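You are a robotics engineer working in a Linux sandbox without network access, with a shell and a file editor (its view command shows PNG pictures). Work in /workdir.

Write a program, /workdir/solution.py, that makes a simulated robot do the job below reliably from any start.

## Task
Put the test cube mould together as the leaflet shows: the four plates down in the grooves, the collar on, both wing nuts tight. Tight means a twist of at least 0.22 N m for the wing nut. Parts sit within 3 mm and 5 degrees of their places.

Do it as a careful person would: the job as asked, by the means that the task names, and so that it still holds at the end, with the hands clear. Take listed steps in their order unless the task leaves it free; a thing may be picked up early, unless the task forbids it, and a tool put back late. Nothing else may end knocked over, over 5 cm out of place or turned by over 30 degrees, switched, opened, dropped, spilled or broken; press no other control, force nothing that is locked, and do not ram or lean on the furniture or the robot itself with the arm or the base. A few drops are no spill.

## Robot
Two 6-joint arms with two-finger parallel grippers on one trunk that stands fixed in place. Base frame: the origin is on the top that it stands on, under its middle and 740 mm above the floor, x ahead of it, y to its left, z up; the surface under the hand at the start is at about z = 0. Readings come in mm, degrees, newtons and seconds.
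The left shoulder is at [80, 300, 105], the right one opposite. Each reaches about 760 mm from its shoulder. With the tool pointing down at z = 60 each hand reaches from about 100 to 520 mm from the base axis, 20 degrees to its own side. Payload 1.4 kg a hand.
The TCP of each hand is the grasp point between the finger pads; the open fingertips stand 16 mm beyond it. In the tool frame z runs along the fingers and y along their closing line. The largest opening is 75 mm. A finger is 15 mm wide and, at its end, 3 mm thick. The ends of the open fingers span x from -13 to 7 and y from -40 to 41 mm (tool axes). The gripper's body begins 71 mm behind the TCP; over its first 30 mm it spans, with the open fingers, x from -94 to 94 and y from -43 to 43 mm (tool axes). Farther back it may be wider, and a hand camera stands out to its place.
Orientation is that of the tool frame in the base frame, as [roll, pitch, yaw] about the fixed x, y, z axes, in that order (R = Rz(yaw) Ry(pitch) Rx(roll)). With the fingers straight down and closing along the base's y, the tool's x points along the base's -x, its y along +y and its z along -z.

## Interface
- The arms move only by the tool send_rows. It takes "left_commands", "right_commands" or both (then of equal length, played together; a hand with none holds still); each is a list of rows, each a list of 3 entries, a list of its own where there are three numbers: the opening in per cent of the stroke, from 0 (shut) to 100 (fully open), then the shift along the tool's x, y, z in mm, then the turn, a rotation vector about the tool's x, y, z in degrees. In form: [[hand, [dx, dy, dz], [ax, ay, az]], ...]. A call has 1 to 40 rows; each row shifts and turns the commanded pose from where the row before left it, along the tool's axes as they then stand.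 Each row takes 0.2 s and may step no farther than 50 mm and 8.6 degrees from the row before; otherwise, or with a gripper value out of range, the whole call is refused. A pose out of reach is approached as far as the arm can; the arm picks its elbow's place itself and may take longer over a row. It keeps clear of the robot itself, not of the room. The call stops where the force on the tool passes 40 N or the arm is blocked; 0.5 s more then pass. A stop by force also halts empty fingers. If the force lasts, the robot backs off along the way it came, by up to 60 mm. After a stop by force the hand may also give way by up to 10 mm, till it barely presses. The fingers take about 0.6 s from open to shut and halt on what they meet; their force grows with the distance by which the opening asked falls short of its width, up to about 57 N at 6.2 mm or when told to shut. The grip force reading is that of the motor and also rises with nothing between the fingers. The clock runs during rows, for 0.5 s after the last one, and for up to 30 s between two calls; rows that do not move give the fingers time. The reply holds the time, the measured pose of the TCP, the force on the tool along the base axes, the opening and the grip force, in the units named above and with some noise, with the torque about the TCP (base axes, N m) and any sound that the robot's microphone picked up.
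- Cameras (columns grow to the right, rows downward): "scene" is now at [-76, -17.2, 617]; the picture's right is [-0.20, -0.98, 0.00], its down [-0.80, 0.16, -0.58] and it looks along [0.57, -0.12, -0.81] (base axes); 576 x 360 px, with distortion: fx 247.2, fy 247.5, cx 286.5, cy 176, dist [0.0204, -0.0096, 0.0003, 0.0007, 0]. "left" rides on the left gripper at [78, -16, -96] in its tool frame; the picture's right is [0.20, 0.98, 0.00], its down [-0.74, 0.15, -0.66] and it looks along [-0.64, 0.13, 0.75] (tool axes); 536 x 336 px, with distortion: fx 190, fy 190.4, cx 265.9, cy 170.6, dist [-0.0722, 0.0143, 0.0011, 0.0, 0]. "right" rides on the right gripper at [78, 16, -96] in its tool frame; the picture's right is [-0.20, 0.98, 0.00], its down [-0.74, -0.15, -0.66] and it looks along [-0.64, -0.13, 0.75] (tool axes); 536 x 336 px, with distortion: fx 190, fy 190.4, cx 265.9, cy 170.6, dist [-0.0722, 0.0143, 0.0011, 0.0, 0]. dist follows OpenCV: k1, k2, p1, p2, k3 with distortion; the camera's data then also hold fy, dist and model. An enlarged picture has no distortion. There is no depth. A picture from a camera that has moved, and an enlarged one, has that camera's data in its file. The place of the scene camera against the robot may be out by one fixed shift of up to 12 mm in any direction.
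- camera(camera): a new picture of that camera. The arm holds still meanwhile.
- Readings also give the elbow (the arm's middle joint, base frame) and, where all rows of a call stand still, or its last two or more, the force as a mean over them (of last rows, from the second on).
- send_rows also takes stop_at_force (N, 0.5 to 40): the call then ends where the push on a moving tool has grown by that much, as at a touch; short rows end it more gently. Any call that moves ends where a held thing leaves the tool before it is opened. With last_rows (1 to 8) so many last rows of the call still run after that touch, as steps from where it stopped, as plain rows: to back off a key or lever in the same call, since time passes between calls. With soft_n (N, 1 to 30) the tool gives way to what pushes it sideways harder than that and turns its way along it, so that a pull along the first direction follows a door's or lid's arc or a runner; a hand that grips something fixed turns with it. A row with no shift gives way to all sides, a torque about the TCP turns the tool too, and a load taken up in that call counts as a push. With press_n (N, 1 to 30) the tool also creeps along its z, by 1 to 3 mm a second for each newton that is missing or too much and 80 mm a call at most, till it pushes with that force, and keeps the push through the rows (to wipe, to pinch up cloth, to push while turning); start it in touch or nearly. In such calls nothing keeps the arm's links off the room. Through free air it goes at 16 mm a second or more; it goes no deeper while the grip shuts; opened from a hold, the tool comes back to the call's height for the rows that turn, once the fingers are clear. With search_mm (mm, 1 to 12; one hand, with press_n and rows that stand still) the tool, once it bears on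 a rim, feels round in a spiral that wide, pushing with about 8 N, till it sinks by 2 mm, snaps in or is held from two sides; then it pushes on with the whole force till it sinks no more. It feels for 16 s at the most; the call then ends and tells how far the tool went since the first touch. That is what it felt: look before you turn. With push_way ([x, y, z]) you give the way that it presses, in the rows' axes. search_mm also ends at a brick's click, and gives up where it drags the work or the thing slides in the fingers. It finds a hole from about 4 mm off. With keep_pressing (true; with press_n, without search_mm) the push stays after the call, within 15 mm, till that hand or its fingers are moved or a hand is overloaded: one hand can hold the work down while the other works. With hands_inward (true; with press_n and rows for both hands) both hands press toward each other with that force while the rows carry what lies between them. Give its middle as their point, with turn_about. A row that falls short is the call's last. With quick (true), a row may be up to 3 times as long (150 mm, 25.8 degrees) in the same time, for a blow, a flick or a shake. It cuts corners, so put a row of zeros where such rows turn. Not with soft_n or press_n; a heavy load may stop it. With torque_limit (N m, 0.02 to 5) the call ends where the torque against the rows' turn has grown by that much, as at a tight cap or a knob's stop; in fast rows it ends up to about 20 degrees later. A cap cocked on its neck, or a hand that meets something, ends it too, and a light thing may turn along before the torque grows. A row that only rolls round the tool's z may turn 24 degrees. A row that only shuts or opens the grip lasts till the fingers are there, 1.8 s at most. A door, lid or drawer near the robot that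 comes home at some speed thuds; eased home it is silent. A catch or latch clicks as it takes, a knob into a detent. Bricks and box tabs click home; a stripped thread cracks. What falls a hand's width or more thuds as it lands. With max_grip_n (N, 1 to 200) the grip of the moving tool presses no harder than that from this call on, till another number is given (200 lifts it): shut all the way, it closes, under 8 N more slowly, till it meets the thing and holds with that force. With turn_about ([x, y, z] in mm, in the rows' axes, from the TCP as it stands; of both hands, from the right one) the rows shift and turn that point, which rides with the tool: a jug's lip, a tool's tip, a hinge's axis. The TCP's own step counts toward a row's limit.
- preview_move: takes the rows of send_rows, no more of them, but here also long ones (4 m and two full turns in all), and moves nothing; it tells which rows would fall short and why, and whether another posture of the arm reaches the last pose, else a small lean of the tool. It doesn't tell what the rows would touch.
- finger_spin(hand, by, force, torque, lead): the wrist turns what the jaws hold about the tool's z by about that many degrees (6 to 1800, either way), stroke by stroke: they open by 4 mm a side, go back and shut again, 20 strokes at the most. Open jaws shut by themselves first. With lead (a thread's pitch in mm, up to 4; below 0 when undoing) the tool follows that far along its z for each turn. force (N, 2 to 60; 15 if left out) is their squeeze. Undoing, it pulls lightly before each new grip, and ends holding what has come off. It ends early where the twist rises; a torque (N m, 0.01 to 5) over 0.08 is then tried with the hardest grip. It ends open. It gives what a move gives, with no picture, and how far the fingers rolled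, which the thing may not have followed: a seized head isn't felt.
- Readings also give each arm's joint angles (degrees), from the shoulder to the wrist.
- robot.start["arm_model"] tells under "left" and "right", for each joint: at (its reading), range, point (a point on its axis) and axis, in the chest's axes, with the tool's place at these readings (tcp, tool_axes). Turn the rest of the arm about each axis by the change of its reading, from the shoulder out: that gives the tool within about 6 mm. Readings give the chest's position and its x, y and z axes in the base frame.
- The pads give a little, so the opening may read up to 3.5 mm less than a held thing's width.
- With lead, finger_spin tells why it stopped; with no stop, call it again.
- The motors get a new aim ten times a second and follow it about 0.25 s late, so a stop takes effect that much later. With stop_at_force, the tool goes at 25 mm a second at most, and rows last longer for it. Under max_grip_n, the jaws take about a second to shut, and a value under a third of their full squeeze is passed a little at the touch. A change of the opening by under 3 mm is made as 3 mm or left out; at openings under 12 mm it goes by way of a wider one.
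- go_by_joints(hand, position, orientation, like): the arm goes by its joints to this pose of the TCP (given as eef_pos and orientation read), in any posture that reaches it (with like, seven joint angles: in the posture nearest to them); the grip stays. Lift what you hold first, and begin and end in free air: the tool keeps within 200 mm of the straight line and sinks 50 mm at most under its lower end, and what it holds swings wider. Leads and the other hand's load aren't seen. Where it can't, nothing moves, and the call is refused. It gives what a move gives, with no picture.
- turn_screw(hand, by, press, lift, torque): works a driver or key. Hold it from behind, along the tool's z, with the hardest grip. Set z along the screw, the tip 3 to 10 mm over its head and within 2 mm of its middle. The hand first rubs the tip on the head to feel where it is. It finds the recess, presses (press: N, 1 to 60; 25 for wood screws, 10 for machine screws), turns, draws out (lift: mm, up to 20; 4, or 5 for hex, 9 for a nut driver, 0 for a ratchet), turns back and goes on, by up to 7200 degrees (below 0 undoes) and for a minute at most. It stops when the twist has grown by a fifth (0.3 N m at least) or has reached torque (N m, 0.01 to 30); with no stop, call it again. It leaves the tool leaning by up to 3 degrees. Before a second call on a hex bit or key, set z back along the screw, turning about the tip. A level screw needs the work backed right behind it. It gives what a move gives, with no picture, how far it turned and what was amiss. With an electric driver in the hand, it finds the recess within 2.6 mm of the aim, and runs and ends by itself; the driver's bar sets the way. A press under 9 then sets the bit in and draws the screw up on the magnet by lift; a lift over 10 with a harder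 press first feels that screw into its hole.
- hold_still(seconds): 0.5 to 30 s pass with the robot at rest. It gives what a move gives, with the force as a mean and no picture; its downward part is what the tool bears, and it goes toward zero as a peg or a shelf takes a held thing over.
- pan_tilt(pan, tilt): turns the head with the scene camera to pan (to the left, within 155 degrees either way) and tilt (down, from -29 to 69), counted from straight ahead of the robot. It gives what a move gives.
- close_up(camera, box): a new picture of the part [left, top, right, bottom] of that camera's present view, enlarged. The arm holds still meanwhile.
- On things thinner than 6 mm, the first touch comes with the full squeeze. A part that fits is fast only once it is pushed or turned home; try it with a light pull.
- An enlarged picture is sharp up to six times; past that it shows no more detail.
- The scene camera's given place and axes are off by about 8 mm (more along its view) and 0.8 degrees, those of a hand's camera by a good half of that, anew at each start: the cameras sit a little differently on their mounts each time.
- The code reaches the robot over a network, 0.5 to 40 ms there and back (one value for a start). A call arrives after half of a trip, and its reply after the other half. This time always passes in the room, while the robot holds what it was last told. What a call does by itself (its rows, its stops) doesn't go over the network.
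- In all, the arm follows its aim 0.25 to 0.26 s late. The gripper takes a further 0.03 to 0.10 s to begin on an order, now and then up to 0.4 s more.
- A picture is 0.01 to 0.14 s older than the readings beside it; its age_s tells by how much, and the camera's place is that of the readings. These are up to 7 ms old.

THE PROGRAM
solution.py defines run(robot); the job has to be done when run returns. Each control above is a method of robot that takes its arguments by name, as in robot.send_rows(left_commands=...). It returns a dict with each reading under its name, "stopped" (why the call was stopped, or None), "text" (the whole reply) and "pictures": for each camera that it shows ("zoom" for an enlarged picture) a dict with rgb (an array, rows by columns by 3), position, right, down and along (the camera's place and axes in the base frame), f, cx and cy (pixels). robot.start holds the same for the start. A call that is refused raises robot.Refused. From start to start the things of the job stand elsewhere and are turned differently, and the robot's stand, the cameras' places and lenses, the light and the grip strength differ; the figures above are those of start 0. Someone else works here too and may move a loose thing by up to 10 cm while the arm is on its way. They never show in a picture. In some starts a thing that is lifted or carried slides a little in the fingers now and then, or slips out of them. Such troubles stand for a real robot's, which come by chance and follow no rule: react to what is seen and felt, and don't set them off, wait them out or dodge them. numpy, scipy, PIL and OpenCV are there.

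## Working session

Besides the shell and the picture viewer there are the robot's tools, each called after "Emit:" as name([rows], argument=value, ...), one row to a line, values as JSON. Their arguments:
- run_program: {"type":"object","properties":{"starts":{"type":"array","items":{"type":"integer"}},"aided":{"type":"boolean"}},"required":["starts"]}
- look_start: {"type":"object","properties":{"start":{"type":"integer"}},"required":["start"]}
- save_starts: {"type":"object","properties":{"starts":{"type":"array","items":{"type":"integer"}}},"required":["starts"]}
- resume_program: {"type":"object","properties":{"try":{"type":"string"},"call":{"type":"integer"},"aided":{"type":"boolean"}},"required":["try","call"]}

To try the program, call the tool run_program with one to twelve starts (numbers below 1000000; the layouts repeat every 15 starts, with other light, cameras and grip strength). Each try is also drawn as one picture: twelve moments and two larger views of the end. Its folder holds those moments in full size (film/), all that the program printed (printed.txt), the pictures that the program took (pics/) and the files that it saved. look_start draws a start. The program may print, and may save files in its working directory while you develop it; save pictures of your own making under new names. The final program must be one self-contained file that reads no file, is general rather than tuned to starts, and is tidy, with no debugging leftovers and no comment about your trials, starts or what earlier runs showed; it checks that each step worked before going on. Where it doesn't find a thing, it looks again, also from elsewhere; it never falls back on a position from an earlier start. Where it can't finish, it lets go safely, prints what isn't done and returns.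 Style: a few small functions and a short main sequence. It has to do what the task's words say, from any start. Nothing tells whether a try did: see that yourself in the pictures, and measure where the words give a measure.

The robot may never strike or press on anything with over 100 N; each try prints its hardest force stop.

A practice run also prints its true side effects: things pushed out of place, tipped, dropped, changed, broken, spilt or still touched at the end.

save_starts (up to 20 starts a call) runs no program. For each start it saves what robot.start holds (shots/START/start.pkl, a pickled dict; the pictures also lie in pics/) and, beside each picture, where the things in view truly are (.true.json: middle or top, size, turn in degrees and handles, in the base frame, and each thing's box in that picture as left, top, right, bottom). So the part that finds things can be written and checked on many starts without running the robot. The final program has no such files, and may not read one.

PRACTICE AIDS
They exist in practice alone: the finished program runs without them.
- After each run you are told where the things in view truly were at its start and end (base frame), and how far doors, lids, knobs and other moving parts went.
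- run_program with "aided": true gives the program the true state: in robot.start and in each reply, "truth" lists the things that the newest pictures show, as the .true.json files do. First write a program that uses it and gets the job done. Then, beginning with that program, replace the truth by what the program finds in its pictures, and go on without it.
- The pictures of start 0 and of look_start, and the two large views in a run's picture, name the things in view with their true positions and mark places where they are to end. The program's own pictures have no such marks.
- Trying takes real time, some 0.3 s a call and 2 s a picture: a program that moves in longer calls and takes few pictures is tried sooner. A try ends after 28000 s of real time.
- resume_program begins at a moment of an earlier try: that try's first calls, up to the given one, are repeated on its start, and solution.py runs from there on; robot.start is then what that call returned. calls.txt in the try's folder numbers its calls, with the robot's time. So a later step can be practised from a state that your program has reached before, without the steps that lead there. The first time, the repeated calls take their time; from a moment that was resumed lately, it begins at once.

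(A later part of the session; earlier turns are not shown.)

```bash
cd /workdir && cat src/p7*.py src/p9*.py
```

```text
# ---------------------------------------------------------------- the bench: looking and getting about

def lookout(swing, way=1):
    """A high posture in which the hand camera looks straight down."""
    return np.array([swing, -15, 85, 80, 90 - 33 * way, 103 * way], float)


PARKED = lookout(-35)
LOOKOUTS = [lookout(-27), lookout(35), lookout(27, -1), lookout(-85), lookout(-30, -1), lookout(80, -1), lookout(-140), lookout(-90, -1)]


def notches(view, T, others):
    """How much more the top of a side looks notched toward its +y than toward its -y."""
    points = apply(T, [(x + dx, y, 49.8) for x in GROOVES for y in (3, -3) for dx in (-7, 0, 7)])
    pixels = view.project(points)
    shows = (view.frames(pixels) & unhidden(points, view.T[:3, 3], view.own + others)).reshape(4, 6).all(1)
    tones = view.sample(view.tone, pixels[None]).reshape(4, 2, 3, 3)
    contrast = norm(tones[:, :, 1] - tones[:, :, ::2].mean(2), axis=2)
    return (contrast[:, 0] - contrast[:, 1]).clip(-.4, .4)[shows].sum()


def same_way(T, before):
    """The pose of a thing whose ends look alike, turned round if that is more as it was before."""
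    return T if T[:2, 0] @ before[:2, 0] > 0 else T @ HALF_TURN


class Bench:
    """The arms, the things whose places are known, and those that are still to be found."""

    def __init__(self, robot):
        self.arms = [Arm(robot, hand) for hand in MIRROR]
        self.things, self.lost = [], [Thing(kind) for kind in KINDS for _ in range(kind.count)]
        self.mould, self.estimate, self.wood = self.lost[0], Estimate(), {}
        self.chance, self.ground = np.random.default_rng(0), None
        for arm in self.arms:
            self.estimate.reset(arm, np.diag(arm.UNCERTAINTY**2))

    def all(self, kind):
        return [thing for thing in self.things if thing.kind is kind]

    def other(self, arm):
        return self.arms[arm is self.arms[0]]

    def add(self, thing, across, yaw):
        self.things.append(thing)
        self.estimate.reset(thing, thing.resting(across, yaw))

    def lose(self, thing):
        self.things.remove(thing)
        self.lost.append(thing)
        thing.place = None

    def obstacles(self, *without):
        things = [thing for thing in self.things if thing not in without]
        return TRUNK_BOXES + [b for t in things for b in (leaflet_boxes(t.T) if t.kind is LEAFLET else boxes_of(t.shape, t.T))]

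    def gaps(self, arm):
        """A function that gives the clearance of the arm and of what it holds, for postures."""
        other = self.other(arm)
        obstacles = self.obstacles() + arm_boxes(other.hand, other.posture())
        tool_balls = hand_balls(arm.hand, round(arm.width))
        if arm.held:
            tool_balls = np.r_[tool_balls, held_balls(arm.held.shape, arm.hold)]
        return lambda q: clearance(arm.hand, q, tool_balls, obstacles)

    def travel(self, arm, goal):
        arm.swing(route(arm, goal, self.gaps(arm)))

    def park(self, arm):
        if np.abs(arm.posture() - PARKED).max() > 12:
            self.travel(arm, PARKED)

    def view(self, arm, points=None, margin=0):
        self.estimate.fade(arm)
        return arm.view(arm.shapes() + self.other(arm).shapes() + [(TRUNK, np.eye(4))], points, margin)

    def cover(self, arm, but):
        """What may hide a thing, other than the robot."""
        held = [(arm.held.shape, arm.tool() @ arm.hold)] if arm.held and arm.held is not but else []
        return held + [(thing.shape, thing.T) for thing in self.things if thing is not but]

    def match(self, arm, thing, view, hints=(), least=.3):
        """The fit of a thing in the view; None if it is not there."""
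        guesses = [thing.T] + [nudge(thing.T, np.array([0, 0, 0, 0, 0, 180]), thing.middle)] * (not thing.sure)
        fit = best_fit(view, thing.shape, self.cover(arm, thing), guesses, self.estimate.expect(arm, thing)[1], hints)
        return fit if fit.score > least and fit.surprise < 45 else None

    def learn(self, arm, thing, view, fit):
        thing.T, thing.sure = fit.guess, True
        self.estimate.absorb(arm, thing, fit)
        if thing.kind is SIDE:
            thing.evidence += notches(view, fit.T, self.cover(arm, thing))
            if thing.evidence < 0:
                thing.T, thing.evidence = thing.T @ HALF_TURN, -thing.evidence

    def look(self, arm, thing, hint=None, least=.3):
        """Measures a thing in a close-up. Tells whether it is there."""
        margin = 8 + 3 * np.sqrt(np.diag(self.estimate.expect(arm, thing)[1])[:3].max())
        view = self.view(arm, apply(thing.T if hint is None else hint, thing.shape.points), min(margin, 25))
        fit = self.match(arm, thing, view, [] if hint is None else [hint], least)
        if fit:
            self.learn(arm, thing, view, fit)
        return bool(fit)

    def check(self, arm, thing):
        """Measures a thing anew, and gives up the move if it is not as it was."""
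        before = thing.T
        if not self.look(arm, thing):
            self.estimate.reset(thing, thing.resting(6, 4 + 6 * thing.kind.wobble))
            if not self.look(arm, thing, least=.5):
                self.lose(thing)
                raise Trouble(f'the {thing.kind.name} is not where it was')
        if norm(rotvec(inv(before) @ thing.T)) > 90:
            raise Trouble(f'the {thing.kind.name} stands the other way round')

    @staticmethod
    def in_sight(view, shape, T, others=()):
        """The share of a shape's edges that lie in the picture and that neither the robot nor the others hide."""
        facing = shape.visible(apply(inv(T), view.T[:3, 3]))
        return len(seen_edges(view, shape, T, list(others))) / max(len(facing), 1)

    def candidates(self, arm, view, kind, centre, reach):
        """The poses in which the colours of the view suggest a thing of this kind, the likeliest first."""
        tone = wood_tone(view)
        self.wood[arm] = self.wood.get(arm, (5, .5, .1)) if tone is None else tone
        images = colours(view, self.wood[arm])
        found = [f for p in kind.patterns for f in p.spot(view, images[p.colour], centre, reach)]
        return [T for _, T in sorted(found, key=lambda f: -f[0]) if self.in_sight(view, kind.shape, T) > .35]

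    def is_taken(self, arm, kind, T):
        """Whether a thing at this pose would be one that is known already, or out of all reach."""
        at = apply(T, kind.shape.middle)
        for thing in self.things:
            leeway = 2 * np.sqrt(np.diag(self.estimate.expect(arm, thing)[1])[:2].max())
            if thing.kind is kind and norm(at - thing.middle) < 25 + leeway:
                return True
            if min(distance(at, b) for b in boxes_of(RACK_BODY if thing.kind is RACK else thing.shape, thing.T)) < 3:
                return True
        return norm((at[0] - 60, abs(at[1]) - 300)) > (900 if kind is LEAFLET else 700)

    def examine(self, arm, thing, T):
        """Takes a close look whether a lost thing is at about this pose, and if so counts it among the known ones."""
        before, thing.sure, thing.evidence = thing.T, thing is self.mould, 0
        thing.T = same_way(T, before) if thing.sure else T
        self.estimate.reset(thing, thing.resting(12, 4 + 3 * thing.kind.wobble))
        view = self.view(arm, apply(T, thing.shape.corners), 25)
        fit = self.match(arm, thing, view, least=.5)
        if not fit or self.is_taken(arm, thing.kind, fit.T) or self.in_sight(view, thing.shape, fit.T, self.cover(arm, thing)) < .35:
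            thing.T = before
            return
        self.lost.remove(thing)
        self.things.append(thing)
        self.learn(arm, thing, view, fit)

    def scan(self, arm):
        """Looks from where the arm stands at the big things that are known, then for those that are lost."""
        view = self.view(arm)
        for thing in self.all(BASE) + self.all(COLLAR):
            if self.in_sight(view, thing.shape, thing.T) > .5:
                for T in self.candidates(arm, view, thing.kind, thing.middle, 100)[:1]:
                    self.look(arm, thing, same_way(T, thing.T), .5)
        for kind in (BASE, COLLAR, RACK, SIDE, PLATE, NUT, LEAFLET):
            if any(thing.kind is kind for thing in self.lost):
                spots = [T for T in self.candidates(arm, view, kind, view.T[:3, 3], 620) if not self.is_taken(arm, kind, T)]
                for T in spots[:4]:
                    wanted = [thing for thing in self.lost if thing.kind is kind]
                    if wanted and not self.is_taken(arm, kind, T):
                        self.examine(arm, wanted[0], T)

    def seek(self, stops, least=0):
        """Scans from one lookout after the other, at least so many, till nothing is lost."""
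        for count, (arm, q) in enumerate(stops):
            if count >= least and not self.lost:
                break
            if self.visit(arm, q):
                self.scan(arm)
        self.lost = [thing for thing in self.lost if thing.kind is not LEAFLET]
        if self.lost:
            raise Trouble('not found: ' + ', '.join(thing.kind.name for thing in self.lost))

    def find_again(self):
        """Looks for what is lost, first from the lookouts that are nearest to where it was."""
        stops = [(arm, q + self.chance.uniform(-6, 6) * np.eye(6)[0]) for arm in self.arms for q in LOOKOUTS]
        place = self.lost[0].middle[:2]
        self.seek(sorted(stops, key=lambda stop: norm(apply(stop[0].eye(q=stop[1]), (0, -60, 450))[:2] - place)))

    def survey(self):
        """Gets the arms ready and finds all the things."""
        for arm in self.arms:
            arm.swing([np.r_[arm.posture()[0], PARKED[1:4], arm.posture()[4:]], LOOKOUTS[0]])
            if not any(arm.find_fingers() for _ in range(3)):
                raise Trouble(f'the {arm.hand} camera does not make out its fingers')
            arm.grip(0)
        self.seek([(arm, q + turned * np.eye(6)[0]) for turned in (0, 20) for q in LOOKOUTS for arm in self.arms], 4)
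        rack, = self.all(RACK)
        rack.shape = RACK_BODY
        for slot in RACK_SLOTS:
            self.add(Thing(PLATE, rack.T @ slot), 3, 2)
        self.ground = Delaunay([(60, -300), (60, 300)] + [thing.middle[:2] for thing in self.things])

    def visit(self, arm, q):
        """Takes the arm to a lookout, unless that is too near to something."""
        if clearance(arm.hand, q[None], hand_balls(arm.hand, 0), self.obstacles(), enough=60)[0] < 40:
            return False
        self.park(self.other(arm))
        self.travel(arm, q)
        return True


# ---------------------------------------------------------------- the job

FITTINGS = (Fitting(SIDE, [shift(0, -PIN_Y, FLOOR), shift(0, PIN_Y, FLOOR) @ HALF_TURN], 1, PIN_TOP - FLOOR),
            Fitting(PLATE, [shift(x, 0, FLOOR) @ turn(z=90) for x in GROOVES], 2, WALL_TOP - FLOOR),
            Fitting(COLLAR, [shift(z=WALL_TOP)], 2, STUD_TOP - COLLAR_TOP + 7),
            Fitting(NUT, [shift(x, 0, NUT_START) for x in (-STUD_X, STUD_X)], 24, 0))


def bring(bench, fitting, seats):
    """Makes one move toward filling one of the seats: a part goes in, or to a rest from which it can."""
    places = [seat @ way for seat in seats for way in fitting.ways]
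    loose = [thing for thing in bench.all(fitting.kind) if thing.place is None]
    for relays in (False, True):
        cost, arm, grasp, target, thing = min(((*plan(bench, thing, bench.mould.level @ places, fitting.entry, relays), thing)
                                               for thing in loose), key=lambda move: move[0])
        if cost < RELAY + 1:
            break
    if cost == np.inf:
        bench.lose(thing)
        raise Trouble(f'no way found to move a {fitting.kind.name}')
    try:
        pick(bench, arm, thing, grasp)
        if not isinstance(target, int):
            return set_down(bench, arm, target)
        insert(bench, arm, fitting, places[target])
        release(bench, arm, bench.mould.T @ places[target])
    except Trouble:
        thing.failures[bench.arms.index(arm) * len(thing.kind.grasps) + thing.kind.grasps.index(grasp)] += 1
        raise


def sits_in(bench, thing, fitting, seat):
    """Whether a part was last seen in this seat; for a nut, whether it is on that stud."""
    seen = inv(bench.mould.T @ seat) @ thing.T
    if fitting.kind is NUT:
        return norm(seen[:2, 3]) < 4 and abs(seen[2, 3] + 3) < 8 and seen[2, 2] > .95
    return norm(seen[:3, 3]) < 2.5 and min(norm(rotvec(seen @ way)) for way in fitting.ways) < 3


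def run_down(bench, nut):
    """Turns a nut on toward the collar, but not onto it: one nut alone would lever it up. Tells whether it is there."""
    if nut.place is None:
        nut.place = on_stud(bench.mould, nut, NUT_START)
    left = (nut.place[2, 3] - COLLAR_TOP - .2) / PITCH * 360
    return left < 30 or stroke(bench, nut, left, 7.5)[0] > left - 30


def fill(bench, fitting, seats):
    """Makes the next move with the parts of one kind, and strikes off the seat of a part that is home. Tells whether all are."""
    for thing in bench.all(fitting.kind):
        if thing.place is not None:
            thing.T = bench.mould.T @ thing.place
        for k in [k for k, seat in enumerate(seats) if sits_in(bench, thing, fitting, seat)]:
            if fitting.kind is not NUT:
                bench.mould.shape = joined([(bench.mould.shape, np.eye(4)), (thing.shape, seats.pop(k))])
                bench.things.remove(thing)
            elif run_down(bench, thing):
                del seats[k]
            return not seats
    bring(bench, fitting, seats)
    return False


def tighten(bench):
    """Gives one of the nuts a part of a turn, taking them in turns. Tells whether both have twice refused to go further."""
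    nuts = bench.all(NUT)
    nut = min(nuts, key=lambda nut: (nut.stalls, -nut.place[2, 3]))
    nut.stalls = nut.stalls + 1 if stroke(bench, nut, 60, 2)[1] else 0
    return all(nut.stalls > 1 for nut in nuts)


def persist(bench, step, *arguments):
    """Repeats a step till it tells that its work is done, and takes the work up again after what goes wrong."""
    failures = 0
    for _ in range(150):
        try:
            recover(bench)
            if step(bench, *arguments):
                return
        except Trouble as trouble:
            print('Once more:', trouble)
            failures += 1
            if failures > 8:
                break
    raise Trouble('too much has gone wrong')


def clear_hands(bench):
    try:
        bench.lost.clear()
        recover(bench)
        for arm in bench.arms:
            bench.park(arm)
    except Trouble as trouble:
        print('The hands may not be clear:', trouble)


def run(robot):
    bench = Bench(robot)
    empty = {fitting: list(fitting.seats) for fitting in FITTINGS}
    try:
        bench.survey()
        for fitting, seats in empty.items():
            persist(bench, fill, fitting, seats)
        persist(bench, tighten)
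        print('The mould is together and both nuts are tight.')
    except (Trouble, robot.Refused) as trouble:
        undone = [f'{len(seats)} x {fitting.kind.name}' for fitting, seats in empty.items() if seats]
        print(f'Giving up: {trouble}. Not done:', ', '.join(undone + ['tightening the nuts']))
    clear_hands(bench)
```

```bash
cd /workdir && cat src/p8*.py
```

```text
# ---------------------------------------------------------------- choosing how to take a part

HOVER = 14  # the room that a hand or a part keeps before it goes down
RELAY = 5   # the cost of setting a part down on the way
SWAY = 1.8  # how far a part is swayed to find its way in


def posture_costs(arm, poses, opening, obstacles, lift):
    """How awkward it is to have the tool at each of the poses, and lift higher; infinite where it cannot be."""
    low, high = arm.solve(poses), arm.solve(shift(z=lift) @ poses)
    slack = np.minimum(arm.slack(low), arm.slack(high))
    costs, good = np.full(len(poses), np.inf), slack > .5
    if good.any():
        gaps = clearance(arm.hand, np.r_[low[good], high[good]], hand_balls(arm.hand, opening), obstacles, True, 15).reshape(2, -1).min(0)
        costs[good] = np.where(gaps > 1, np.maximum(7 - slack[good], 0)**2 / 8 + np.maximum(10 - gaps, 0)**2 / 12, np.inf)
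    return costs


def hold_costs(bench, thing, poses, lift=None):
    """The cost of holding the thing at each pose, for each arm and grasp."""
    obstacles = bench.obstacles(thing)
    return np.array([g.cost / 2 + posture_costs(arm, poses @ g.T, g.opening, obstacles, lift or thing.kind.depth + HOVER)
                     for arm in bench.arms for g in thing.kind.grasps])


def rest_poses(bench, thing, count=500):
    """Poses in which the thing could be set down, clear of all else and well within the bench top."""
    spots = bench.chance.uniform(bench.ground.min_bound, bench.ground.max_bound, (20 * count, 2))
    rests = [pattern.rest for pattern in thing.kind.patterns]
    poses = np.array([shift(x, y) @ turn(z=bench.chance.uniform(0, 360)) @ rests[k % len(rests)]
                      for k, (x, y) in enumerate(spots[bench.ground.find_simplex(spots) >= 0])])
    points = np.float32(apply(poses, held_balls(thing.shape, np.eye(4))[:, :3]))
    for obstacle in bench.obstacles(thing) + [box((x, y, 0), (x, y, 105), radius=150) for x, y in ((60, -300), (0, 0), (60, 300))]:
        free = distance(points, obstacle).min(1) > 20
        poses, points = poses[free], points[free]
    return poses[:count]


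def plan(bench, thing, goals, entry, relays):
    """The first move on the best way to one of the goals: its cost, arm, grasp, and which goal or else which rest."""
    holds = [(arm, grasp) for arm in bench.arms for grasp in thing.kind.grasps]
    take = hold_costs(bench, thing, thing.level[None])[:, 0] + 2 * thing.failures
    seat = hold_costs(bench, thing, goals, entry + HOVER) + [[0 if grasp.seats else np.inf] for _, grasp in holds]
    ends, targets = seat, list(range(len(goals)))
    if relays:
        rests = rest_poses(bench, thing)
        costs, targets = hold_costs(bench, thing, rests), targets + list(rests)
        for _ in range(3):
            onward = (costs + ends.min(1, keepdims=True)).min(0) + RELAY
            ends = np.c_[seat, costs + onward]
    k, j = np.unravel_index((take[:, None] + ends).argmin(), ends.shape)
    return take[k] + ends[k, j], *holds[k], targets[j]


# ---------------------------------------------------------------- taking and setting down

def reach(bench, arm, T):
    q = arm.solve(T)
    if arm.slack(q) < 0:
        raise Trouble(f'the {arm.hand} arm cannot reach that far')
    bench.travel(arm, q)


def approach(bench, arm, thing, hover, length):
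    """Brings the tool over a thing; hover gives the tool's pose from the thing's.

    On the way it looks from higher up, and from where the camera sees the near end of so long a part.
    """
    T = hover(thing.level)
    ahead = unit(T[:3, 0] * (1, 1, 0)) * max(length / 2 - 60, 0)
    views = [raised(arm, pose(share * ahead) @ T, 50) for share in (1, .6, 0)]
    gaps = bench.gaps(arm)
    for q in [q for q in views if q is not None and gaps(q[None])[0] > 12][:1]:
        bench.travel(arm, q)
        bench.check(arm, thing)
    reach(bench, arm, hover(thing.level))
    bench.check(arm, thing)


def take_hold(arm, grasp, T, depth):
    """Goes down from above and shuts the fingers on a part at T. Tells whether they have it as they should."""
    goal = T @ grasp.T
    tips = apply(goal, hand_shape(grasp.opening).corners)[:, 2].min()
    arm.settle(shift(z=depth + 4) @ goal, 1.2)
    if arm.line(goal, stop_at_force=22):
        arm.settle(goal, 1, 2)
        if grasp.width == NUT_SPAN and tips < 6:  # a lying nut may have a wing on the bench
            arm.line(shift(z=-tips - 1) @ goal, 1)
        arm.grip(0)
    if arm.stopped or not -5 < arm.width - grasp.width < 1.5:
        back_off(arm, grasp.opening, shift(z=depth + HOVER) @ goal)
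        return False
    return True


def pick(bench, arm, thing, grasp):
    bench.park(bench.other(arm))
    arm.grip(grasp.opening)
    up = shift(z=thing.kind.depth + HOVER)
    approach(bench, arm, thing, lambda T: up @ T @ grasp.T, thing.kind.length)
    if not take_hold(arm, grasp, thing.level, thing.kind.depth):
        raise Trouble(f'the {thing.kind.name} was not caught')
    bench.things.remove(thing)
    off = difference(inv(arm.tool()) @ thing.level, inv(grasp.T), TOUCH)
    arm.held, arm.grasp, arm.hold = thing, grasp, nudge(inv(grasp.T), off * (1, 0, 1, 0, 1, 0), TOUCH)
    arm.line(up @ thing.level @ grasp.T)
    look_at_held(bench, arm)


def back_off(arm, opening, T):
    arm.grip(opening)
    arm.line(T)


def look_at_held(bench, arm, margin=12):
    """Measures how the part sits in the fingers, where it may have stayed or slid. Gives the view."""
    kind, loose = arm.held.kind, 1 + arm.held.kind.wobble
    view = bench.view(arm, apply(arm.tool() @ arm.hold, kind.shape.points), margin)
    tool = arm.tool()
    roll = spread_of((0, 0, 0, 0, 0, kind.roll), tool @ arm.hold)
    still, slid = (best_fit(view, kind.shape, bench.cover(arm, arm.held), [tool @ arm.hold], spread_of(sigmas, tool) + roll)
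                   for sigmas in ((.5, .3, .5, .3 * loose, .6 * loose, .4 * loose), (4, .5, 4, .4 * loose, 4 * loose, .6 * loose)))
    fit = slid if slid.score > still.score + .04 or still.surprise > 30 else still
    if fit.score < .3:
        raise Trouble(f'the {kind.name} does not show in the fingers')
    arm.hold = inv(tool) @ fit.T
    return view


def release(bench, arm, T):
    """Lets go of the part, which should then rest at T, lifts the hand off it and looks at it."""
    thing, arm.held = arm.held, None
    thing.T = T
    bench.add(thing, 1.5, 1 + thing.kind.wobble)
    back_off(arm, arm.grasp.opening, shift(z=thing.kind.depth + HOVER) @ arm.tool())
    bench.check(arm, thing)


def set_down(bench, arm, T):
    reach(bench, arm, shift(z=arm.held.kind.depth + HOVER) @ T @ inv(arm.hold))
    look_at_held(bench, arm)
    arm.settle(shift(z=5) @ T @ inv(arm.hold), 1)
    arm.line(shift(z=-2) @ T @ inv(arm.hold), 2)
    release(bench, arm, T)


def recover(bench):
    """Puts things right after a move that went wrong: finds what was lost, and sets down what is still held."""
    for arm in bench.arms:
        if arm.slipped:
            arm.slipped.T = arm.tool() @ arm.hold
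            bench.lost.append(arm.slipped)
            arm.slipped = None
            arm.grip(arm.grasp.opening)
            arm.swing([q for q in [raised(arm, arm.tool(), 60)] if q is not None] or [arm.posture()])
    if bench.lost:
        bench.find_again()
    for arm in bench.arms:
        if arm.held:
            rests = rest_poses(bench, arm.held)
            costs = posture_costs(arm, rests @ inv(arm.hold), arm.grasp.opening, bench.obstacles(), arm.held.kind.depth + HOVER)
            if np.isinf(costs).all():
                raise Trouble(f'no place found to set the {arm.held.kind.name} down')
            set_down(bench, arm, rests[(costs + norm(rests[:, :2, 3] - arm.tool()[:2, 3], axis=1) / 100).argmin()])


# ---------------------------------------------------------------- putting a part in its place

class Fitting:
    """How the parts of one kind go onto the mould.

    Each seat takes a part in so many ways round, and the part first meets the mould entry mm above its seat.
    """

    def __init__(self, kind, seats, ways, entry):
        self.kind, self.seats, self.entry = kind, seats, entry
        self.ways = [turn(z=360 * k / ways) for k in range(ways)]

    def astray(self, x, y, end, z=0):
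        """The pose against its seat of a part that is shifted, and turned so far that its ends move by end."""
        return shift(x, y, z) @ turn(z=np.degrees(2 * end / self.kind.length))


def held_against(arm, seat):
    return inv(seat) @ arm.tool() @ arm.hold


def sight(bench, arm, place):
    """Measures the held part and the mould in one picture. Gives the pose in which the place shows there."""
    mould, view = bench.mould, look_at_held(bench, arm, 30)
    spread = bench.estimate.expect(arm, mould)[1] + spread_of((1, 1, 1, .2, .2, .3))
    fit = best_fit(view, mould.shape, bench.cover(arm, mould), [mould.T], spread)
    if fit.score < .3:
        bench.check(arm, mould)
        return mould.T @ place
    return fit.T @ place


def correct_depth(arm, seat, height):
    """A picture hardly tells how far off a small part is. Corrects that by the height at which it bears on the mould."""
    now = held_against(arm, seat)
    ray, leeway = unit(now[:3, 3] - (inv(seat) @ arm.eye())[:3, 3]), 100 / arm.held.kind.length
    along = (height - now[2, 3]) * ray[2] * leeway**2 / ((ray[2] * leeway)**2 + .6**2)
    if abs(along) < 3 * leeway:
        arm.hold = inv(arm.tool()) @ seat @ pose(along * ray) @ now


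def work_down(arm, fitting, seat, until):
    """Sways the held part and lowers it, a few mm at a time, till it is that low or sinks no more. Tells whether it is that low."""
    now, before = held_against(arm, seat)[2, 3], np.inf
    while until < now < before - 1:
        ways = [fitting.astray(SWAY * np.sin(6 * a) * np.cos(1.2 * a), SWAY * np.sin(6 * a) * np.sin(1.2 * a), SWAY / 2 * np.sin(4 * a), now - .6 * a)
                for a in np.linspace(0, 2 * np.pi, 37)[1:]]
        arm.follow(arm.solve(seat @ ways @ inv(arm.hold)))
        before, now = now, held_against(arm, seat)[2, 3]
    return now <= until


def push_home(arm, fitting, seat):
    """Takes a part that has found its way in all the way down. Tells whether it got there."""
    now = held_against(arm, seat)
    seat = seat @ shift(*now[:2, 3]) @ turn(z=rotvec(now)[2])
    arm.line(seat @ shift(z=-2) @ inv(arm.hold), 3, stop_at_force=25)
    return work_down(arm, fitting, seat, 2)


def insert(bench, arm, fitting, place):
    """Lowers the held part into its place on the mould, aiming a little elsewhere after each miss."""
    mould, up = bench.mould, shift(z=fitting.entry + 7)
    approach(bench, arm, mould, lambda T: T @ place @ shift(z=fitting.entry + HOVER) @ inv(arm.hold), fitting.kind.length)
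    look_at_held(bench, arm)
    for misses in range(12):
        arm.settle(mould.T @ place @ up @ inv(arm.hold), 1.2, 3)
        seat = sight(bench, arm, place) @ fitting.astray(*bench.chance.normal(size=3) * min(misses / 5, 1.2) * (1, 1, .5))
        arm.settle(seat @ shift(z=fitting.entry + 3.5) @ inv(arm.hold), .8, 2)
        if work_down(arm, fitting, seat, fitting.entry - 6) and fitting.entry and push_home(arm, fitting, seat):
            return
        seen = sight(bench, arm, place)
        correct_depth(arm, seen, fitting.entry)
        if norm(held_against(arm, seen)[:3, 3] * (1, 1, .6)) < 1.5:
            return
        arm.line(shift(z=fitting.entry + 8 - held_against(arm, seat)[2, 3]) @ arm.tool(), 3)
        if misses % 3 == 2:
            bench.check(arm, mould)
    raise Trouble(f'the {fitting.kind.name} does not go in')


# ---------------------------------------------------------------- turning a nut

PITCH = 1.25
NUT_START = STUD_TOP - 1.5  # where a nut rests on the end of its stud
TIGHT = .45  # N m
NUT_LIFT = 24
TURNING_LEANS = (0, -13, 13, -26, -39, -50)
TURNING_GRASPS = grasps((0, 0, 9), 0, TURNING_LEANS, 16, 18) + grasps((0, 0, 17), 90, TURNING_LEANS, NUT_SPAN, 18, 1.5)  # hub, wing tips


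def screwed(T, angles):
    return np.array([T @ shift(z=-PITCH * angle / 360) @ turn(z=-angle) for angle in angles])


def free_turn(arm, T, grasp, obstacles):
    """How far the arm can screw a nut down from T with this grasp."""
    angles = np.arange(0, 226, 7.5)
    poses = screwed(T, angles) @ grasp.T
    good = np.isfinite(posture_costs(arm, poses, grasp.opening, obstacles, NUT_LIFT)) & (arm.slack(arm.solve(poses)) > 2)
    return angles[np.logical_and.accumulate(good)].max(initial=0)


def screw(arm, T, angle, step, limit):
    """Screws the gripped nut down from T. Tells how far it turned, and whether the twist ended that."""
    start = arm.tool()
    angles = np.linspace(0, angle, int(angle / step) + 2)[1:]
    free = arm.follow(arm.solve(screwed(T, angles) @ inv(T) @ start), torque_limit=limit)
    return (-rotvec(inv(T) @ arm.tool() @ inv(start) @ T)[2] + 45) % 360 - 45, not free


def on_stud(mould, nut, z):
    """The pose of a nut against the mould: turned as it was seen, but straight on its stud, at height z."""
    seen = inv(mould.T) @ nut.T
    return shift(np.sign(seen[0, 3]) * STUD_X, 0, z) @ turn(z=np.degrees(np.arctan2(seen[1, 0], seen[0, 0])))


def look_at_nut(bench, arm, nut):
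    """Checks that a nut is on its stud, and about as far down as its turns tell."""
    mould = bench.mould
    bench.check(arm, mould)
    nut.T = mould.T @ nut.place
    bench.estimate.reset(nut, spread_of((.4, .4, 1.5, 1, 1, 15)))
    bench.check(arm, nut)
    off = (inv(mould.T @ nut.place) @ nut.T)[:3, 3]
    if norm(off[:2]) > 4:
        nut.place = None
        raise Trouble('the nut is off its stud')
    nut.place = on_stud(mould, nut, min(nut.place[2, 3] + off[2] * (abs(off[2]) > 2.5), NUT_START))


def stroke(bench, nut, most, step):
    """Takes hold of a nut on its stud and turns it as far as one grip goes. Tells how far, and whether the twist ended that."""
    obstacles, T = bench.obstacles(nut), bench.mould.T @ nut.place
    options = [(min(free_turn(arm, T, grasp, obstacles), most), arm, grasp) for arm in bench.arms for grasp in TURNING_GRASPS]
    angle, arm, grasp = max(options, key=lambda o: o[0] * (1 - .15 * o[2].cost) * (1 - norm(o[1].tool()[:2, 3] - T[:2, 3]) / 2000))
    if not angle:
        raise Trouble('the nut is out of reach')
    bench.park(bench.other(arm))
    arm.grip(grasp.opening)
    reach(bench, arm, shift(z=NUT_LIFT) @ T @ grasp.T)
    look_at_nut(bench, arm, nut)
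    T = bench.mould.T @ nut.place
    if not take_hold(arm, grasp, T, NUT_LIFT - 6):
        raise Trouble('the nut was not caught')
    try:
        turned, stuck = screw(arm, T, angle, step, TIGHT)
        nut.place = screwed(nut.place, [turned])[0]
        if arm.width < grasp.width - 6:
            raise Trouble('the fingers slid off the nut')
    finally:
        back_off(arm, grasp.opening, shift(z=NUT_LIFT) @ arm.tool())
    return turned, stuck
```

```bash
cd /workdir && cat exp/debug.py exp/load.py exp/sub.py build.sh over.sh show.sh fits.sh exp/layouts.py
```

```text
# ---------------------------------------------------------------- DEBUG LAYER (practice only)
import time as _time, pickle as _pickle, os as _os, traceback as _tb, io as _io, builtins as _bi
np.set_printoptions(precision=1, suppress=True, linewidth=200)
_LOG = open('dbg.txt', 'w'); _N = [0]; _CALLS = [0]; _T = [0.]
_os.makedirs('fits', exist_ok=True); _os.makedirs('states', exist_ok=True)
def dbg(*a):
    _bi.print(f'[{_CALLS[0]} t{_T[0]:.0f}]', *a, file=_LOG, flush=True)
def print(*a):
    dbg('PRINT', *a)
    if not str(a[0]).startswith('Once'): _bi.print(*a)
def fmt(T):
    r = Rotation.from_matrix(T[:3, :3]).as_euler('xyz', degrees=True)
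    return f'({T[0,3]:.1f},{T[1,3]:.1f},{T[2,3]:.1f}|{r[0]:.1f},{r[1]:.1f},{r[2]:.1f})'
def draw(view, shape, T, others, im=None, colour=(255, 0, 255)):
    if im is None: im = cv2.resize(view.rgb, None, fx=2, fy=2, interpolation=cv2.INTER_CUBIC)
    for u, v in view.project(apply(T, shape.points[seen_edges(view, shape, T, others)])) * 2 + .5:
        cv2.circle(im, (int(u * 8), int(v * 8)), 6, colour, -1, cv2.LINE_AA, 3)
    return im
_best_fit = best_fit; _LASTVIEW = [None, None]
def best_fit(view, shape, others, guesses, spread, *a, **k):
    t0 = _time.time(); fit = _best_fit(view, shape, others, guesses, spread, *a, **k); _N[0] += 1
    name = next((kind.name for kind in KINDS if kind.shape is shape), 'mould' if len(shape.solids) > 7 else 'jaws')
    dbg(f'fit#{_N[0]} {name} sc={fit.score:.2f} su={fit.surprise:.0f} {fmt(fit.T)} d={getattr(fit, "drift", None)} sig={np.sqrt(np.diag(spread))} {_time.time()-t0:.1f}s')
    _pickle.dump(dict(views=[dict(rgb=cv2.imencode('.jpg', v.rgb, [1, 95, cv2.IMWRITE_JPEG_SAMPLING_FACTOR, cv2.IMWRITE_JPEG_SAMPLING_FACTOR_444])[1], f=v.f, cx=v.centre[0], cy=v.centre[1], T=v.T, own=[(s.solids, T) for s, T in v.own]) for v in [view]],
                      shape=([np.float32(s) for s in shape.solids], shape.rims, name), others=[([np.float32(x) for x in s.solids], T) for s, T in others], guesses=guesses, spread=spread, a=a, k=k, T=fit.T), open(f'fits/{_N[0]:03d}.pkl', 'wb'))
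    return fit
def _wrap(cls, name, show):
    f = getattr(cls, name)
    def g(self, *a, **k):
        r = f(self, *a, **k)
        s = show(self, r, *a, **k)
        if s: dbg(s)
        return r
    setattr(cls, name, g)
_wrap(Arm, 'find_fingers', lambda s, r: f'fingers {s.hand} {r} {s.mount_error}')
_wrap(Arm, 'swing', lambda s, r, c: f'swing {s.hand} n={len(c)} to {c[-1]} miss {s.posture() - c[-1]}')
_wrap(Arm, 'settle', lambda s, r, T, *a, **k: f'settle {s.hand} {fmt(T)} miss {difference(s.tool(), T, apply(T, TOUCH))}')
_wrap(Arm, 'line', lambda s, r, T, *a, **k: f'  line {s.hand} {k or ""} miss {difference(s.tool(), T, apply(T, TOUCH))} F={np.array(_LAST[0].get(s.hand + "_ft_force"))} w={s.width} {s.stopped or ""}')
_wrap(Arm, 'grip', lambda s, r, o: f'grip {s.hand} {o} -> {s.width} force {_LAST[0].get(s.hand + "_gripper_force")}')
_wrap(Bench, 'candidates', lambda s, r, arm, view, kind, *a: f'cand {kind.name} ' + ' '.join(fmt(T) for T in r[:4]) if r else '')
_wrap(Bench, 'survey', lambda s, r: 'SURVEY ' + ' '.join(f'{t.kind.name}{t.middle.round()}' for t in s.things))
_plan = plan
def plan(bench, thing, goals, entry, relays):
    t0 = _time.time(); r = _plan(bench, thing, goals, entry, relays)
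    dbg(f'plan {thing.kind.name} at {thing.middle} relays={relays}: cost {r[0]:.1f} {r[1].hand} grasp {thing.kind.grasps.index(r[2])} -> {r[3] if isinstance(r[3], int) else fmt(r[3])} {_time.time()-t0:.1f}s'); return r
_Trouble_init = Trouble.__init__
def _ti(self, *a): dbg('TROUBLE', *a); _Trouble_init(self, *a)
Trouble.__init__ = _ti
_look_at_held = look_at_held
def look_at_held(bench, arm, *a):
    h = arm.hold; r = _look_at_held(bench, arm, *a); dbg('held moved', difference(arm.hold, h, TOUCH), 'w', arm.width); return r
def six(P): return np.r_[P[:3, 3], rotvec(P)]
_work_down = work_down
def work_down(arm, fitting, seat, until):
    f = arm.follow; tr = []
    def show(): tr.append(six(held_against(arm, seat)) - (0, 0, fitting.entry, 0, 0, 0))
    def g(*a, **k): r = f(*a, **k); show(); return r
    show(); arm.follow = g
    try: r = _work_down(arm, fitting, seat, until)
    finally: del arm.follow
    dbg(f'WORK {fitting.kind.name} to {until} {r} z={np.array(tr)[:, 2]} first={tr[0]} last={tr[-1]}'); return r
_sight = sight
def sight(bench, arm, place):
    r = _sight(bench, arm, place); dbg('SIGHT', six(held_against(arm, r)), 'ekf', six(held_against(arm, bench.mould.T @ place))); return r
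_correct_depth = correct_depth
def correct_depth(arm, seat, height):
    _correct_depth(arm, seat, height); dbg('DEPTH', six(held_against(arm, seat)))
_look_at_nut = look_at_nut
def look_at_nut(bench, arm, nut):
    p = nut.place; _look_at_nut(bench, arm, nut); dbg(f'NUT {p[0, 3]:.0f} gap {p[2, 3] - 78:.2f} off', six(inv(bench.mould.T @ p) @ nut.T), _TRUTH[0])
_screw = screw
def screw(arm, T, angle, step, limit):
    tw = lambda: _LAST[0].get(arm.hand + '_ft_torque'); t = tw(); z = arm.tool()[2, 3]; r = _screw(arm, T, angle, step, limit)
    dbg(f'SCREW {arm.hand} {fmt(T)} want {angle} step {step} -> {r[0]:.1f} {r[1]} twist {t} -> {tw()} dz {arm.tool()[2, 3] - z:.1f} w {arm.width} F={np.array(_LAST[0].get(arm.hand + "_ft_force"))}'); return r
_notches = notches
def notches(*a): r = _notches(*a); dbg(f'notch {r:.2f}'); return r
_OBS = []
_absorb = Estimate.absorb
def absorb(self, arm, thing, fit):
    _OBS.append(dict(n=_N[0], hand=arm.hand, read=arm.read_pose, mount=pose(arm.mount_error) @ arm.mount, eye=arm.eye(), T=fit.T, info=fit.information, kind=thing.kind.name, id=id(thing), cal=arm.calibration.copy(),
                     about=apply(fit.T, thing.shape.middle), score=fit.score, held=arm.held and arm.held.kind.name, way=arm.way))
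    _pickle.dump(_OBS, open('obs.pkl', 'wb')); _absorb(self, arm, thing, fit)
Estimate.absorb = absorb
_LAST = [{}]; _TRUTH = ['']
class _Robot:
    def __init__(self, robot): self._r, self.start, self.Refused = robot, robot.start, robot.Refused
    def __getattr__(self, name):
        def call(**k):
            _CALLS[0] += 1
            try: r = getattr(self._r, name)(**k)
            except self.Refused as e:
                dbg('REFUSED', name, e); raise
            if r.get('truth'): _TRUTH[0] = [(t['name'][:4], t['centre'][2], t['yaw']) for t in r['truth'] if ('nut' in t['name'] or 'collar' in t['name']) and t['centre'][2] > 30]
            if 'time' in r: _T[0] = r['time']; _LAST[0] = r
            if r.get('stopped'): dbg('STOPPED', name, r['stopped'])
            extra = [l for l in r['text'].split('\n') if l and not l.startswith(('time:', 'left_', 'right_', 'chest', 'head')) and 'joints allow' not in l and l != r.get('stopped')]
            if name != 'close_up' and extra: dbg('   text:', name, ' | '.join(extra)[:300])
            return r
        return call
_Bench_init = Bench.__init__; _B = []
def _init(self, robot): _B.append(self); _Bench_init(self, robot)
Bench.__init__ = _init
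# ---- saved states, for resume_program
def _named():
    d = {c.__name__: c for c in (Arm, Bench, Thing, Estimate, Shape)}
    for kind in KINDS:
        d['kind' + kind.name] = kind; d['shape' + kind.name] = kind.shape
        d.update({f'grasp{kind.name}{i}': g for i, g in enumerate(kind.grasps)})
    return d
class _P(_pickle.Pickler):
    def persistent_id(self, o):
        if isinstance(o, _Robot): return 'robot'
        if isinstance(o, np.ndarray) and o.dtype == np.uint8 and o.ndim == 3: return ('rgb', o.shape)
        return self.ids.get(id(o))
class _U(_pickle.Unpickler):
    def persistent_load(self, k): return np.zeros(k[1], np.uint8) if isinstance(k, tuple) else self.names[k]
def _save(bench, name, seats):
    with open(f'states/{_CALLS[0]:04d}_{name}{len(seats)}.pkl', 'wb') as f:
        p = _P(f); p.ids = {id(v): k for k, v in _named().items()}; p.dump((bench, name, seats, _N[0], _CALLS[0]))
_fill, _tighten = fill, tighten
def fill(bench, fitting, seats):
    _save(bench, fitting.kind.name, seats)
    n = len(seats); r = _fill(bench, fitting, seats)
    if len(seats) < n: dbg('HOME', fitting.kind.name)
    return r
def tighten(bench):
    _save(bench, 'tighten', []); return _tighten(bench)
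def _resume(robot, path):
    u = _U(open(path, 'rb')); u.names = dict(_named(), robot=robot)
    bench, name, left, _N[0], _CALLS[0] = u.load(); _B.append(bench)
    for a in bench.arms:
        for k, v in dict(in_step=True, slipped=None, angles=inverse(a.hand, a.read_pose)).items(): a.__dict__.setdefault(k, v)
        a.read(a.read_pose)
    for t in bench.things:
        for k, v in Thing(t.kind).__dict__.items(): t.__dict__.setdefault(k, v)
    names = [f.kind.name for f in FITTINGS] + ['tighten']
    try:
        for fitting in FITTINGS[names.index(name):]:
            persist(bench, fill, fitting, left if fitting.kind.name == name else list(fitting.seats))
        persist(bench, tighten); print('done')
    except Trouble as t: print('Giving up:', t)
    clear_hands(bench)
_run = run
def run(robot):
    t0 = _time.time()
    try: _resume(_Robot(robot), RESUME) if 'RESUME' in globals() else _run(_Robot(robot))
    except Exception:
        dbg(_tb.format_exc()); _bi.print(_tb.format_exc().split('\n')[-2])
    for t in _B[0].things: dbg('thing', t.kind.name, t.middle, fmt(t.T))
    for a in _B[0].arms: dbg('cal', a.hand, a.calibration, 'gap', a.friction * 10)
    dbg(f'real {_time.time()-t0:.0f}s')
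from dev import *
import glob,time,sys,os
for f in sorted(glob.glob('/workdir/src/p[1-9]_*.py'))+['/workdir/exp/layouts.py']: exec(open(f).read())
np.set_printoptions(precision=2,suppress=True,linewidth=200)
def fmt(T):
    r = Rotation.from_matrix(T[:3, :3]).as_euler('xyz', degrees=True)
    return f'({T[0,3]:.1f},{T[1,3]:.1f},{T[2,3]:.1f}|{r[0]:.1f},{r[1]:.1f},{r[2]:.1f})'
def loadfit(run,n):
    d=pickle.load(open(f'/workdir/runs/{run}/fits/{n:03d}.pkl','rb'))
    mk=lambda L:[(Shape(s,spacing=99),T) for s,T in L]
    d['views']=[View(dict(v,rgb=cv2.imdecode(v['rgb'],1)),v['T'],mk(v['own'])) for v in d['views']]
    d['others']=mk(d['others']); name=d['shape'][2]; d['name']=name
    d['shape']=next((k.shape for k in KINDS if k.name==name),None) or Shape(*d['shape'][:2])
    return d
def draw(view, shape, T, others=[], im=None, colour=(255, 0, 255)):
    if im is None: im = cv2.resize(view.rgb, None, fx=2, fy=2, interpolation=cv2.INTER_CUBIC)
    for u, v in view.project(apply(T, shape.points[seen_edges(view, shape, T, others)])) * 2 + .5:
        cv2.circle(im, (int(u * 8), int(v * 8)), 6, colour, -1, cv2.LINE_AA, 3)
    return im
def loadstate(path):
    d = {c.__name__: c for c in (Arm, Bench, Thing, Estimate, Shape)}
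    for kind in KINDS:
        d['kind' + kind.name] = kind; d['shape' + kind.name] = kind.shape
        d.update({f'grasp{kind.name}{i}': g for i, g in enumerate(kind.grasps)})
    d['robot']=None
    class U(pickle.Unpickler):
        def persistent_load(self, k): return np.zeros(k[1], np.uint8) if isinstance(k, tuple) else d.get(k)
    b=U(open(glob.glob('/workdir/runs/'+path)[0],'rb')).load()[0]
    for t in b.things+b.lost:
        for k, v in Thing(t.kind).__dict__.items(): t.__dict__.setdefault(k, v)
        if len(t.failures)!=2*len(t.kind.grasps): t.failures=Thing(t.kind).failures
    return b
def sub(f,a,b,n=1):
    f='/workdir/'+f if '/' in f else __import__('glob').glob(f'/workdir/src/{f}_*.py')[0]
    s=open(f).read(); assert s.count(a)>=1,(f,a); assert n==0 or s.count(a)==n,(f,a,s.count(a)); open(f,'w').write(s.replace(a,b))
def cut(f,a,b,new):
    "replace from a up to (not including) b"
    f='/workdir/'+f if '/' in f else __import__('glob').glob(f'/workdir/src/{f}_*.py')[0]
    s=open(f).read(); i=s.index(a); j=s.index(b,i+1) if b else len(s); open(f,'w').write(s[:i]+new+s[j:])
#!/bin/bash
# build.sh            -> final solution; build.sh dbg [extra files appended after the debug layer]
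cd /workdir
if [ "$1" = dbg ]; then shift; cat src/p[1-9]_*.py exp/debug.py "$@" > solution.py; else cat src/p[1-9]_*.py > solution.py; fi
python3 -c "import ast;ast.parse(open('/workdir/solution.py').read())" && wc -l solution.py
#!/bin/bash
# over.sh RUNPREFIX : troubles and homes per start
for d in /workdir/runs/$1_start*; do echo "== $(basename $d) $(grep real $d/dbg.txt | tail -1)"; grep -E "PRINT|HOME|Traceback" $d/dbg.txt | sed -E 's/ t[0-9]+\]/]/; s/PRINT Once more: //; s/HOME /+/' | cut -c1-70 | tr '\n' ' '; echo; done
#!/bin/bash
# show.sh RUN FROMCALL TOCALL [grep -v pattern]
awk -v a=$2 -v b=$3 '{n=substr($1,2)+0} /^\[/ && n>=a && n<=b' /workdir/runs/$1/dbg.txt | grep -Ev " cand |\] thing |${4:-zzzz}" | sed -E 's/ sig=\[[^]]*\]//; s/ [0-9.]+s$//; s/  +/ /g; s/\[ /[/g; s/ \]/]/g' | cut -c1-170
#!/bin/bash
# fits.sh RUN SCALE COLS n n n ...   (n may be RUN:n)
cd /workdir && python3 - "$@" <<'P'
exec(open('exp/load.py').read())
r,s,c,*ns=sys.argv[1:]; ims=[]
for n in ns:
    if ':' in n: r,n=n.split(':')
    d=loadfit(r,int(n)); ims.append(draw(d['views'][0],d['shape'],d['T'],d['others']))
sheet(ims,'tmp/a.png',int(c),float(s),ns)
P
import json,glob,os
def truth(s):
    th={}
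    for k in (s%15,s%15+15,s%15+30,s%15+45):
      for c in ('scene','left','right'):
        f=f'/workdir/shots/{k}/pics/000_{c}.true.json'
        if os.path.exists(f):
          for t in json.load(open(f))['things']: th[(t['name'],tuple(t['centre']))]=t
    return list(th.values())
```

View /workdir/start0/pics/000_scene.png

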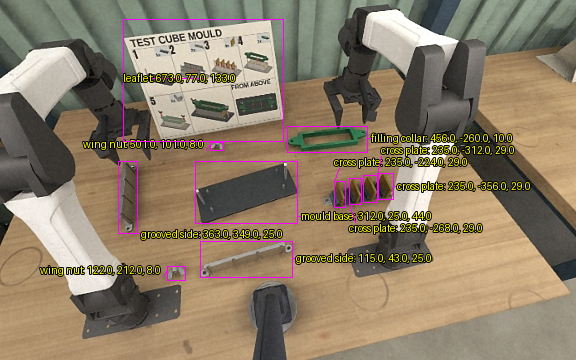

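```bash
cd /workdir && ./over.sh 025 | cut -c1-900; ls runs | tail -30; cat exp/st1.py | head -30
```

```text
== 025_start0 [732 t1867] real 2517s
[65] +side [113] +side [144] +plate [238] +plate [251] the plate slipped out of the fingers [323] +plate [423] +plate [454] +collar [632] +nut [632] no way found to move a nut [642] no way found to move a nut [649] no way found to move a nut [657] no way found to move a nut [671] no way found to move a nut [686] no way found to move a nut [701] no way found to move a nut [716] no way found to move a nut [731] no way found to move a nut [731] PRINT Giving up: too much has gone wrong. Not done: 1 x nut, tig 
== 025_start1 [521 t1268] real 1812s
[87] +side [118] +side [166] +plate [198] +plate [231] +plate [326] +plate [339] the collar was not caught [372] +collar [415] the nut was not caught [420] the nut is not where it was [465] the nut was not caught [469] the nut is not where it was [498] the nut is not where it was [503] no way found to move a nut [509] no way found to move a nut [516] no way found to move a nut [521] no way found to move a nut [521] PRINT Giving up: too much has gone wrong. Not done: 2 x nut, tig 
== 025_start11 [727 t2186] real 1930s
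[57] the side slipped out of the fingers [89] the side slipped out of the fingers [125] +side [156] +side [180] the plate slipped out of the fingers [249] not found: plate [320] not found: plate [388] not found: plate [459] not found: plate [527] not found: plate [592] not found: plate [659] not found: plate [725] not found: plate [725] PRINT Giving up: too much has gone wrong. Not done: 4 x plate, 1 
== 025_start13 [772 t1906] real 2691s
[87] +side [116] +side [145] +plate [187] +plate [233] +plate [323] +plate [355] +collar [518] +nut [696] +nut [770] PRINT The mould is together and both nuts are tight. 
== 025_start14 [49 t179] real 197s
[47] PRINT Giving up: not found: rack, collar. Not done: 2 x side, 4 x 
== 025_start2 [1987 t5173] real 6242s
[76] +side [108] +side [246] the plate does not go in [402] the plate does not go in [498] +plate [634] the plate does not go in [686] +plate [837] the plate does not go in [944] +plate [1069] +plate [1098] +collar [1111] the nut was not caught [1300] +nut [1356] the nut slipped out of the fingers [1459] not found: nut [1553] not found: nut [1649] not found: nut [1750] not found: nut [1779] no way found to move a nut [1882] not found: nut [1985] not found: nut [1985] PRINT Giving up: too much has gone wrong. Not done: 1 x nut, ti 
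== 025_start3 [441 t1169] real 1856s
[69] +side [101] +side [138] +plate [183] +plate [276] +plate [400] +plate [429] +collar [441] the left arm cannot reach that far [441] no place found to set the nut down [441] no place found to set the nut down [441] no place found to set the nut down [441] no place found to set the nut down [441] no place found to set the nut down [441] no place found to set the nut down [441] no place found to set the nut down [441] no place found to set the nut down [441] PRINT Giving up: too much has gone wrong. Not done: 2 x nut, tig [441] PRINT The hands may not be clear: no place found to set the nut  
== 025_start5 [620 t2027] real 1744s
[100] +side [120] the side slipped out of the fingers [184] not found: side [245] not found: side [310] not found: side [369] not found: side [429] not found: side [493] not found: side [555] not found: side [618] not found: side [618] PRINT Giving up: too much has gone wrong. Not done: 1 x side, 4  
== 025_start6 [424 t1154] real 1694s
[60] +side [88] +side [161] +plate [225] +plate [273] +plate [397] +plate [397] no way found to move a collar [401] no way found to move a collar [404] no way found to move a collar [407] no way found to move a collar [410] no way found to move a collar [413] no way found to move a collar [416] no way found to move a collar [419] no way found to move a collar [422] no way found to move a collar [422] PRINT Giving up: too much has gone wrong. Not done: 1 x collar,  
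== 025_start7 [1139 t2749] real 3679s
[61] +side [91] +side [162] +plate [234] +plate [292] +plate [405] +plate [434] +collar [616] +nut [669] the right arm cannot reach that far [675] the right hand met something [701] the right arm cannot reach that far [708] the right hand met something [737] the right arm cannot reach that far [752] the right arm fell short of its aim [984] +nut [1125] the right arm cannot reach that far [1137] PRINT The mould is together and both nuts are tight. 
== 025_start8 [1127 t3455] real 4526s
[114] +side [126] the left arm finds no free way [126] the left arm finds no free way [126] the left arm finds no free way [181] +side [209] +plate [222] the plate slipped out of the fingers [370] the plate does not go in [420] +plate [550] the plate does not go in [603] +plate [734] the plate does not go in [865] the plate slipped out of the fingers [930] not found: plate [994] not found: plate [1060] not found: plate [1125] not found: plate [1125] PRINT Giving up: too much has gone wrong. Not done: 1 x plate,  
== 025_start9 [939 t2328] real 2725s
[79] +side [136] +side [173] +plate [214] +plate [246] +plate [320] +plate [348] +collar [538] +nut [604] the nut slipped out of the fingers [611] no way found to move a nut [661] the nut is not where it was [677] no way found to move a nut [772] no way found to move a nut [794] no way found to move a nut [827] no way found to move a nut [840] no way found to move a nut [937] not found: nut [937] PRINT Giving up: too much has gone wrong. Not done: 1 x nut, tig 
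012_start4
013_start2
013_start4
014_start1
014_start2
014_start3
014_start4
015_start1
015_start4
016_start4
017_start4
018_start4
019_start4
020_start4
021_start4
022_start4
023_start4
024_start4
025_start0
025_start1
025_start11
025_start13
025_start14
025_start2
025_start3
025_start5
025_start6
025_start7
025_start8
025_start9
import re,glob,sys
for d in sorted(glob.glob('/workdir/runs/%s_start*'%(sys.argv[1] if len(sys.argv)>1 else '025')),key=lambda s:int(s.split('start')[1])):
    out=[];n=0
    for l in open(d+'/dbg.txt'):
        m=re.search(r'WORK (\w+) to (\S+) (\w+)',l)
        if m and m[2]!='2': n+=1
        m=re.search(r'HOME (\w+)',l)
        if m: out.append(f'{m[1][0]}{n}'); n=0
    print(d.split('/')[-1],' '.join(out),'rest',n)
```

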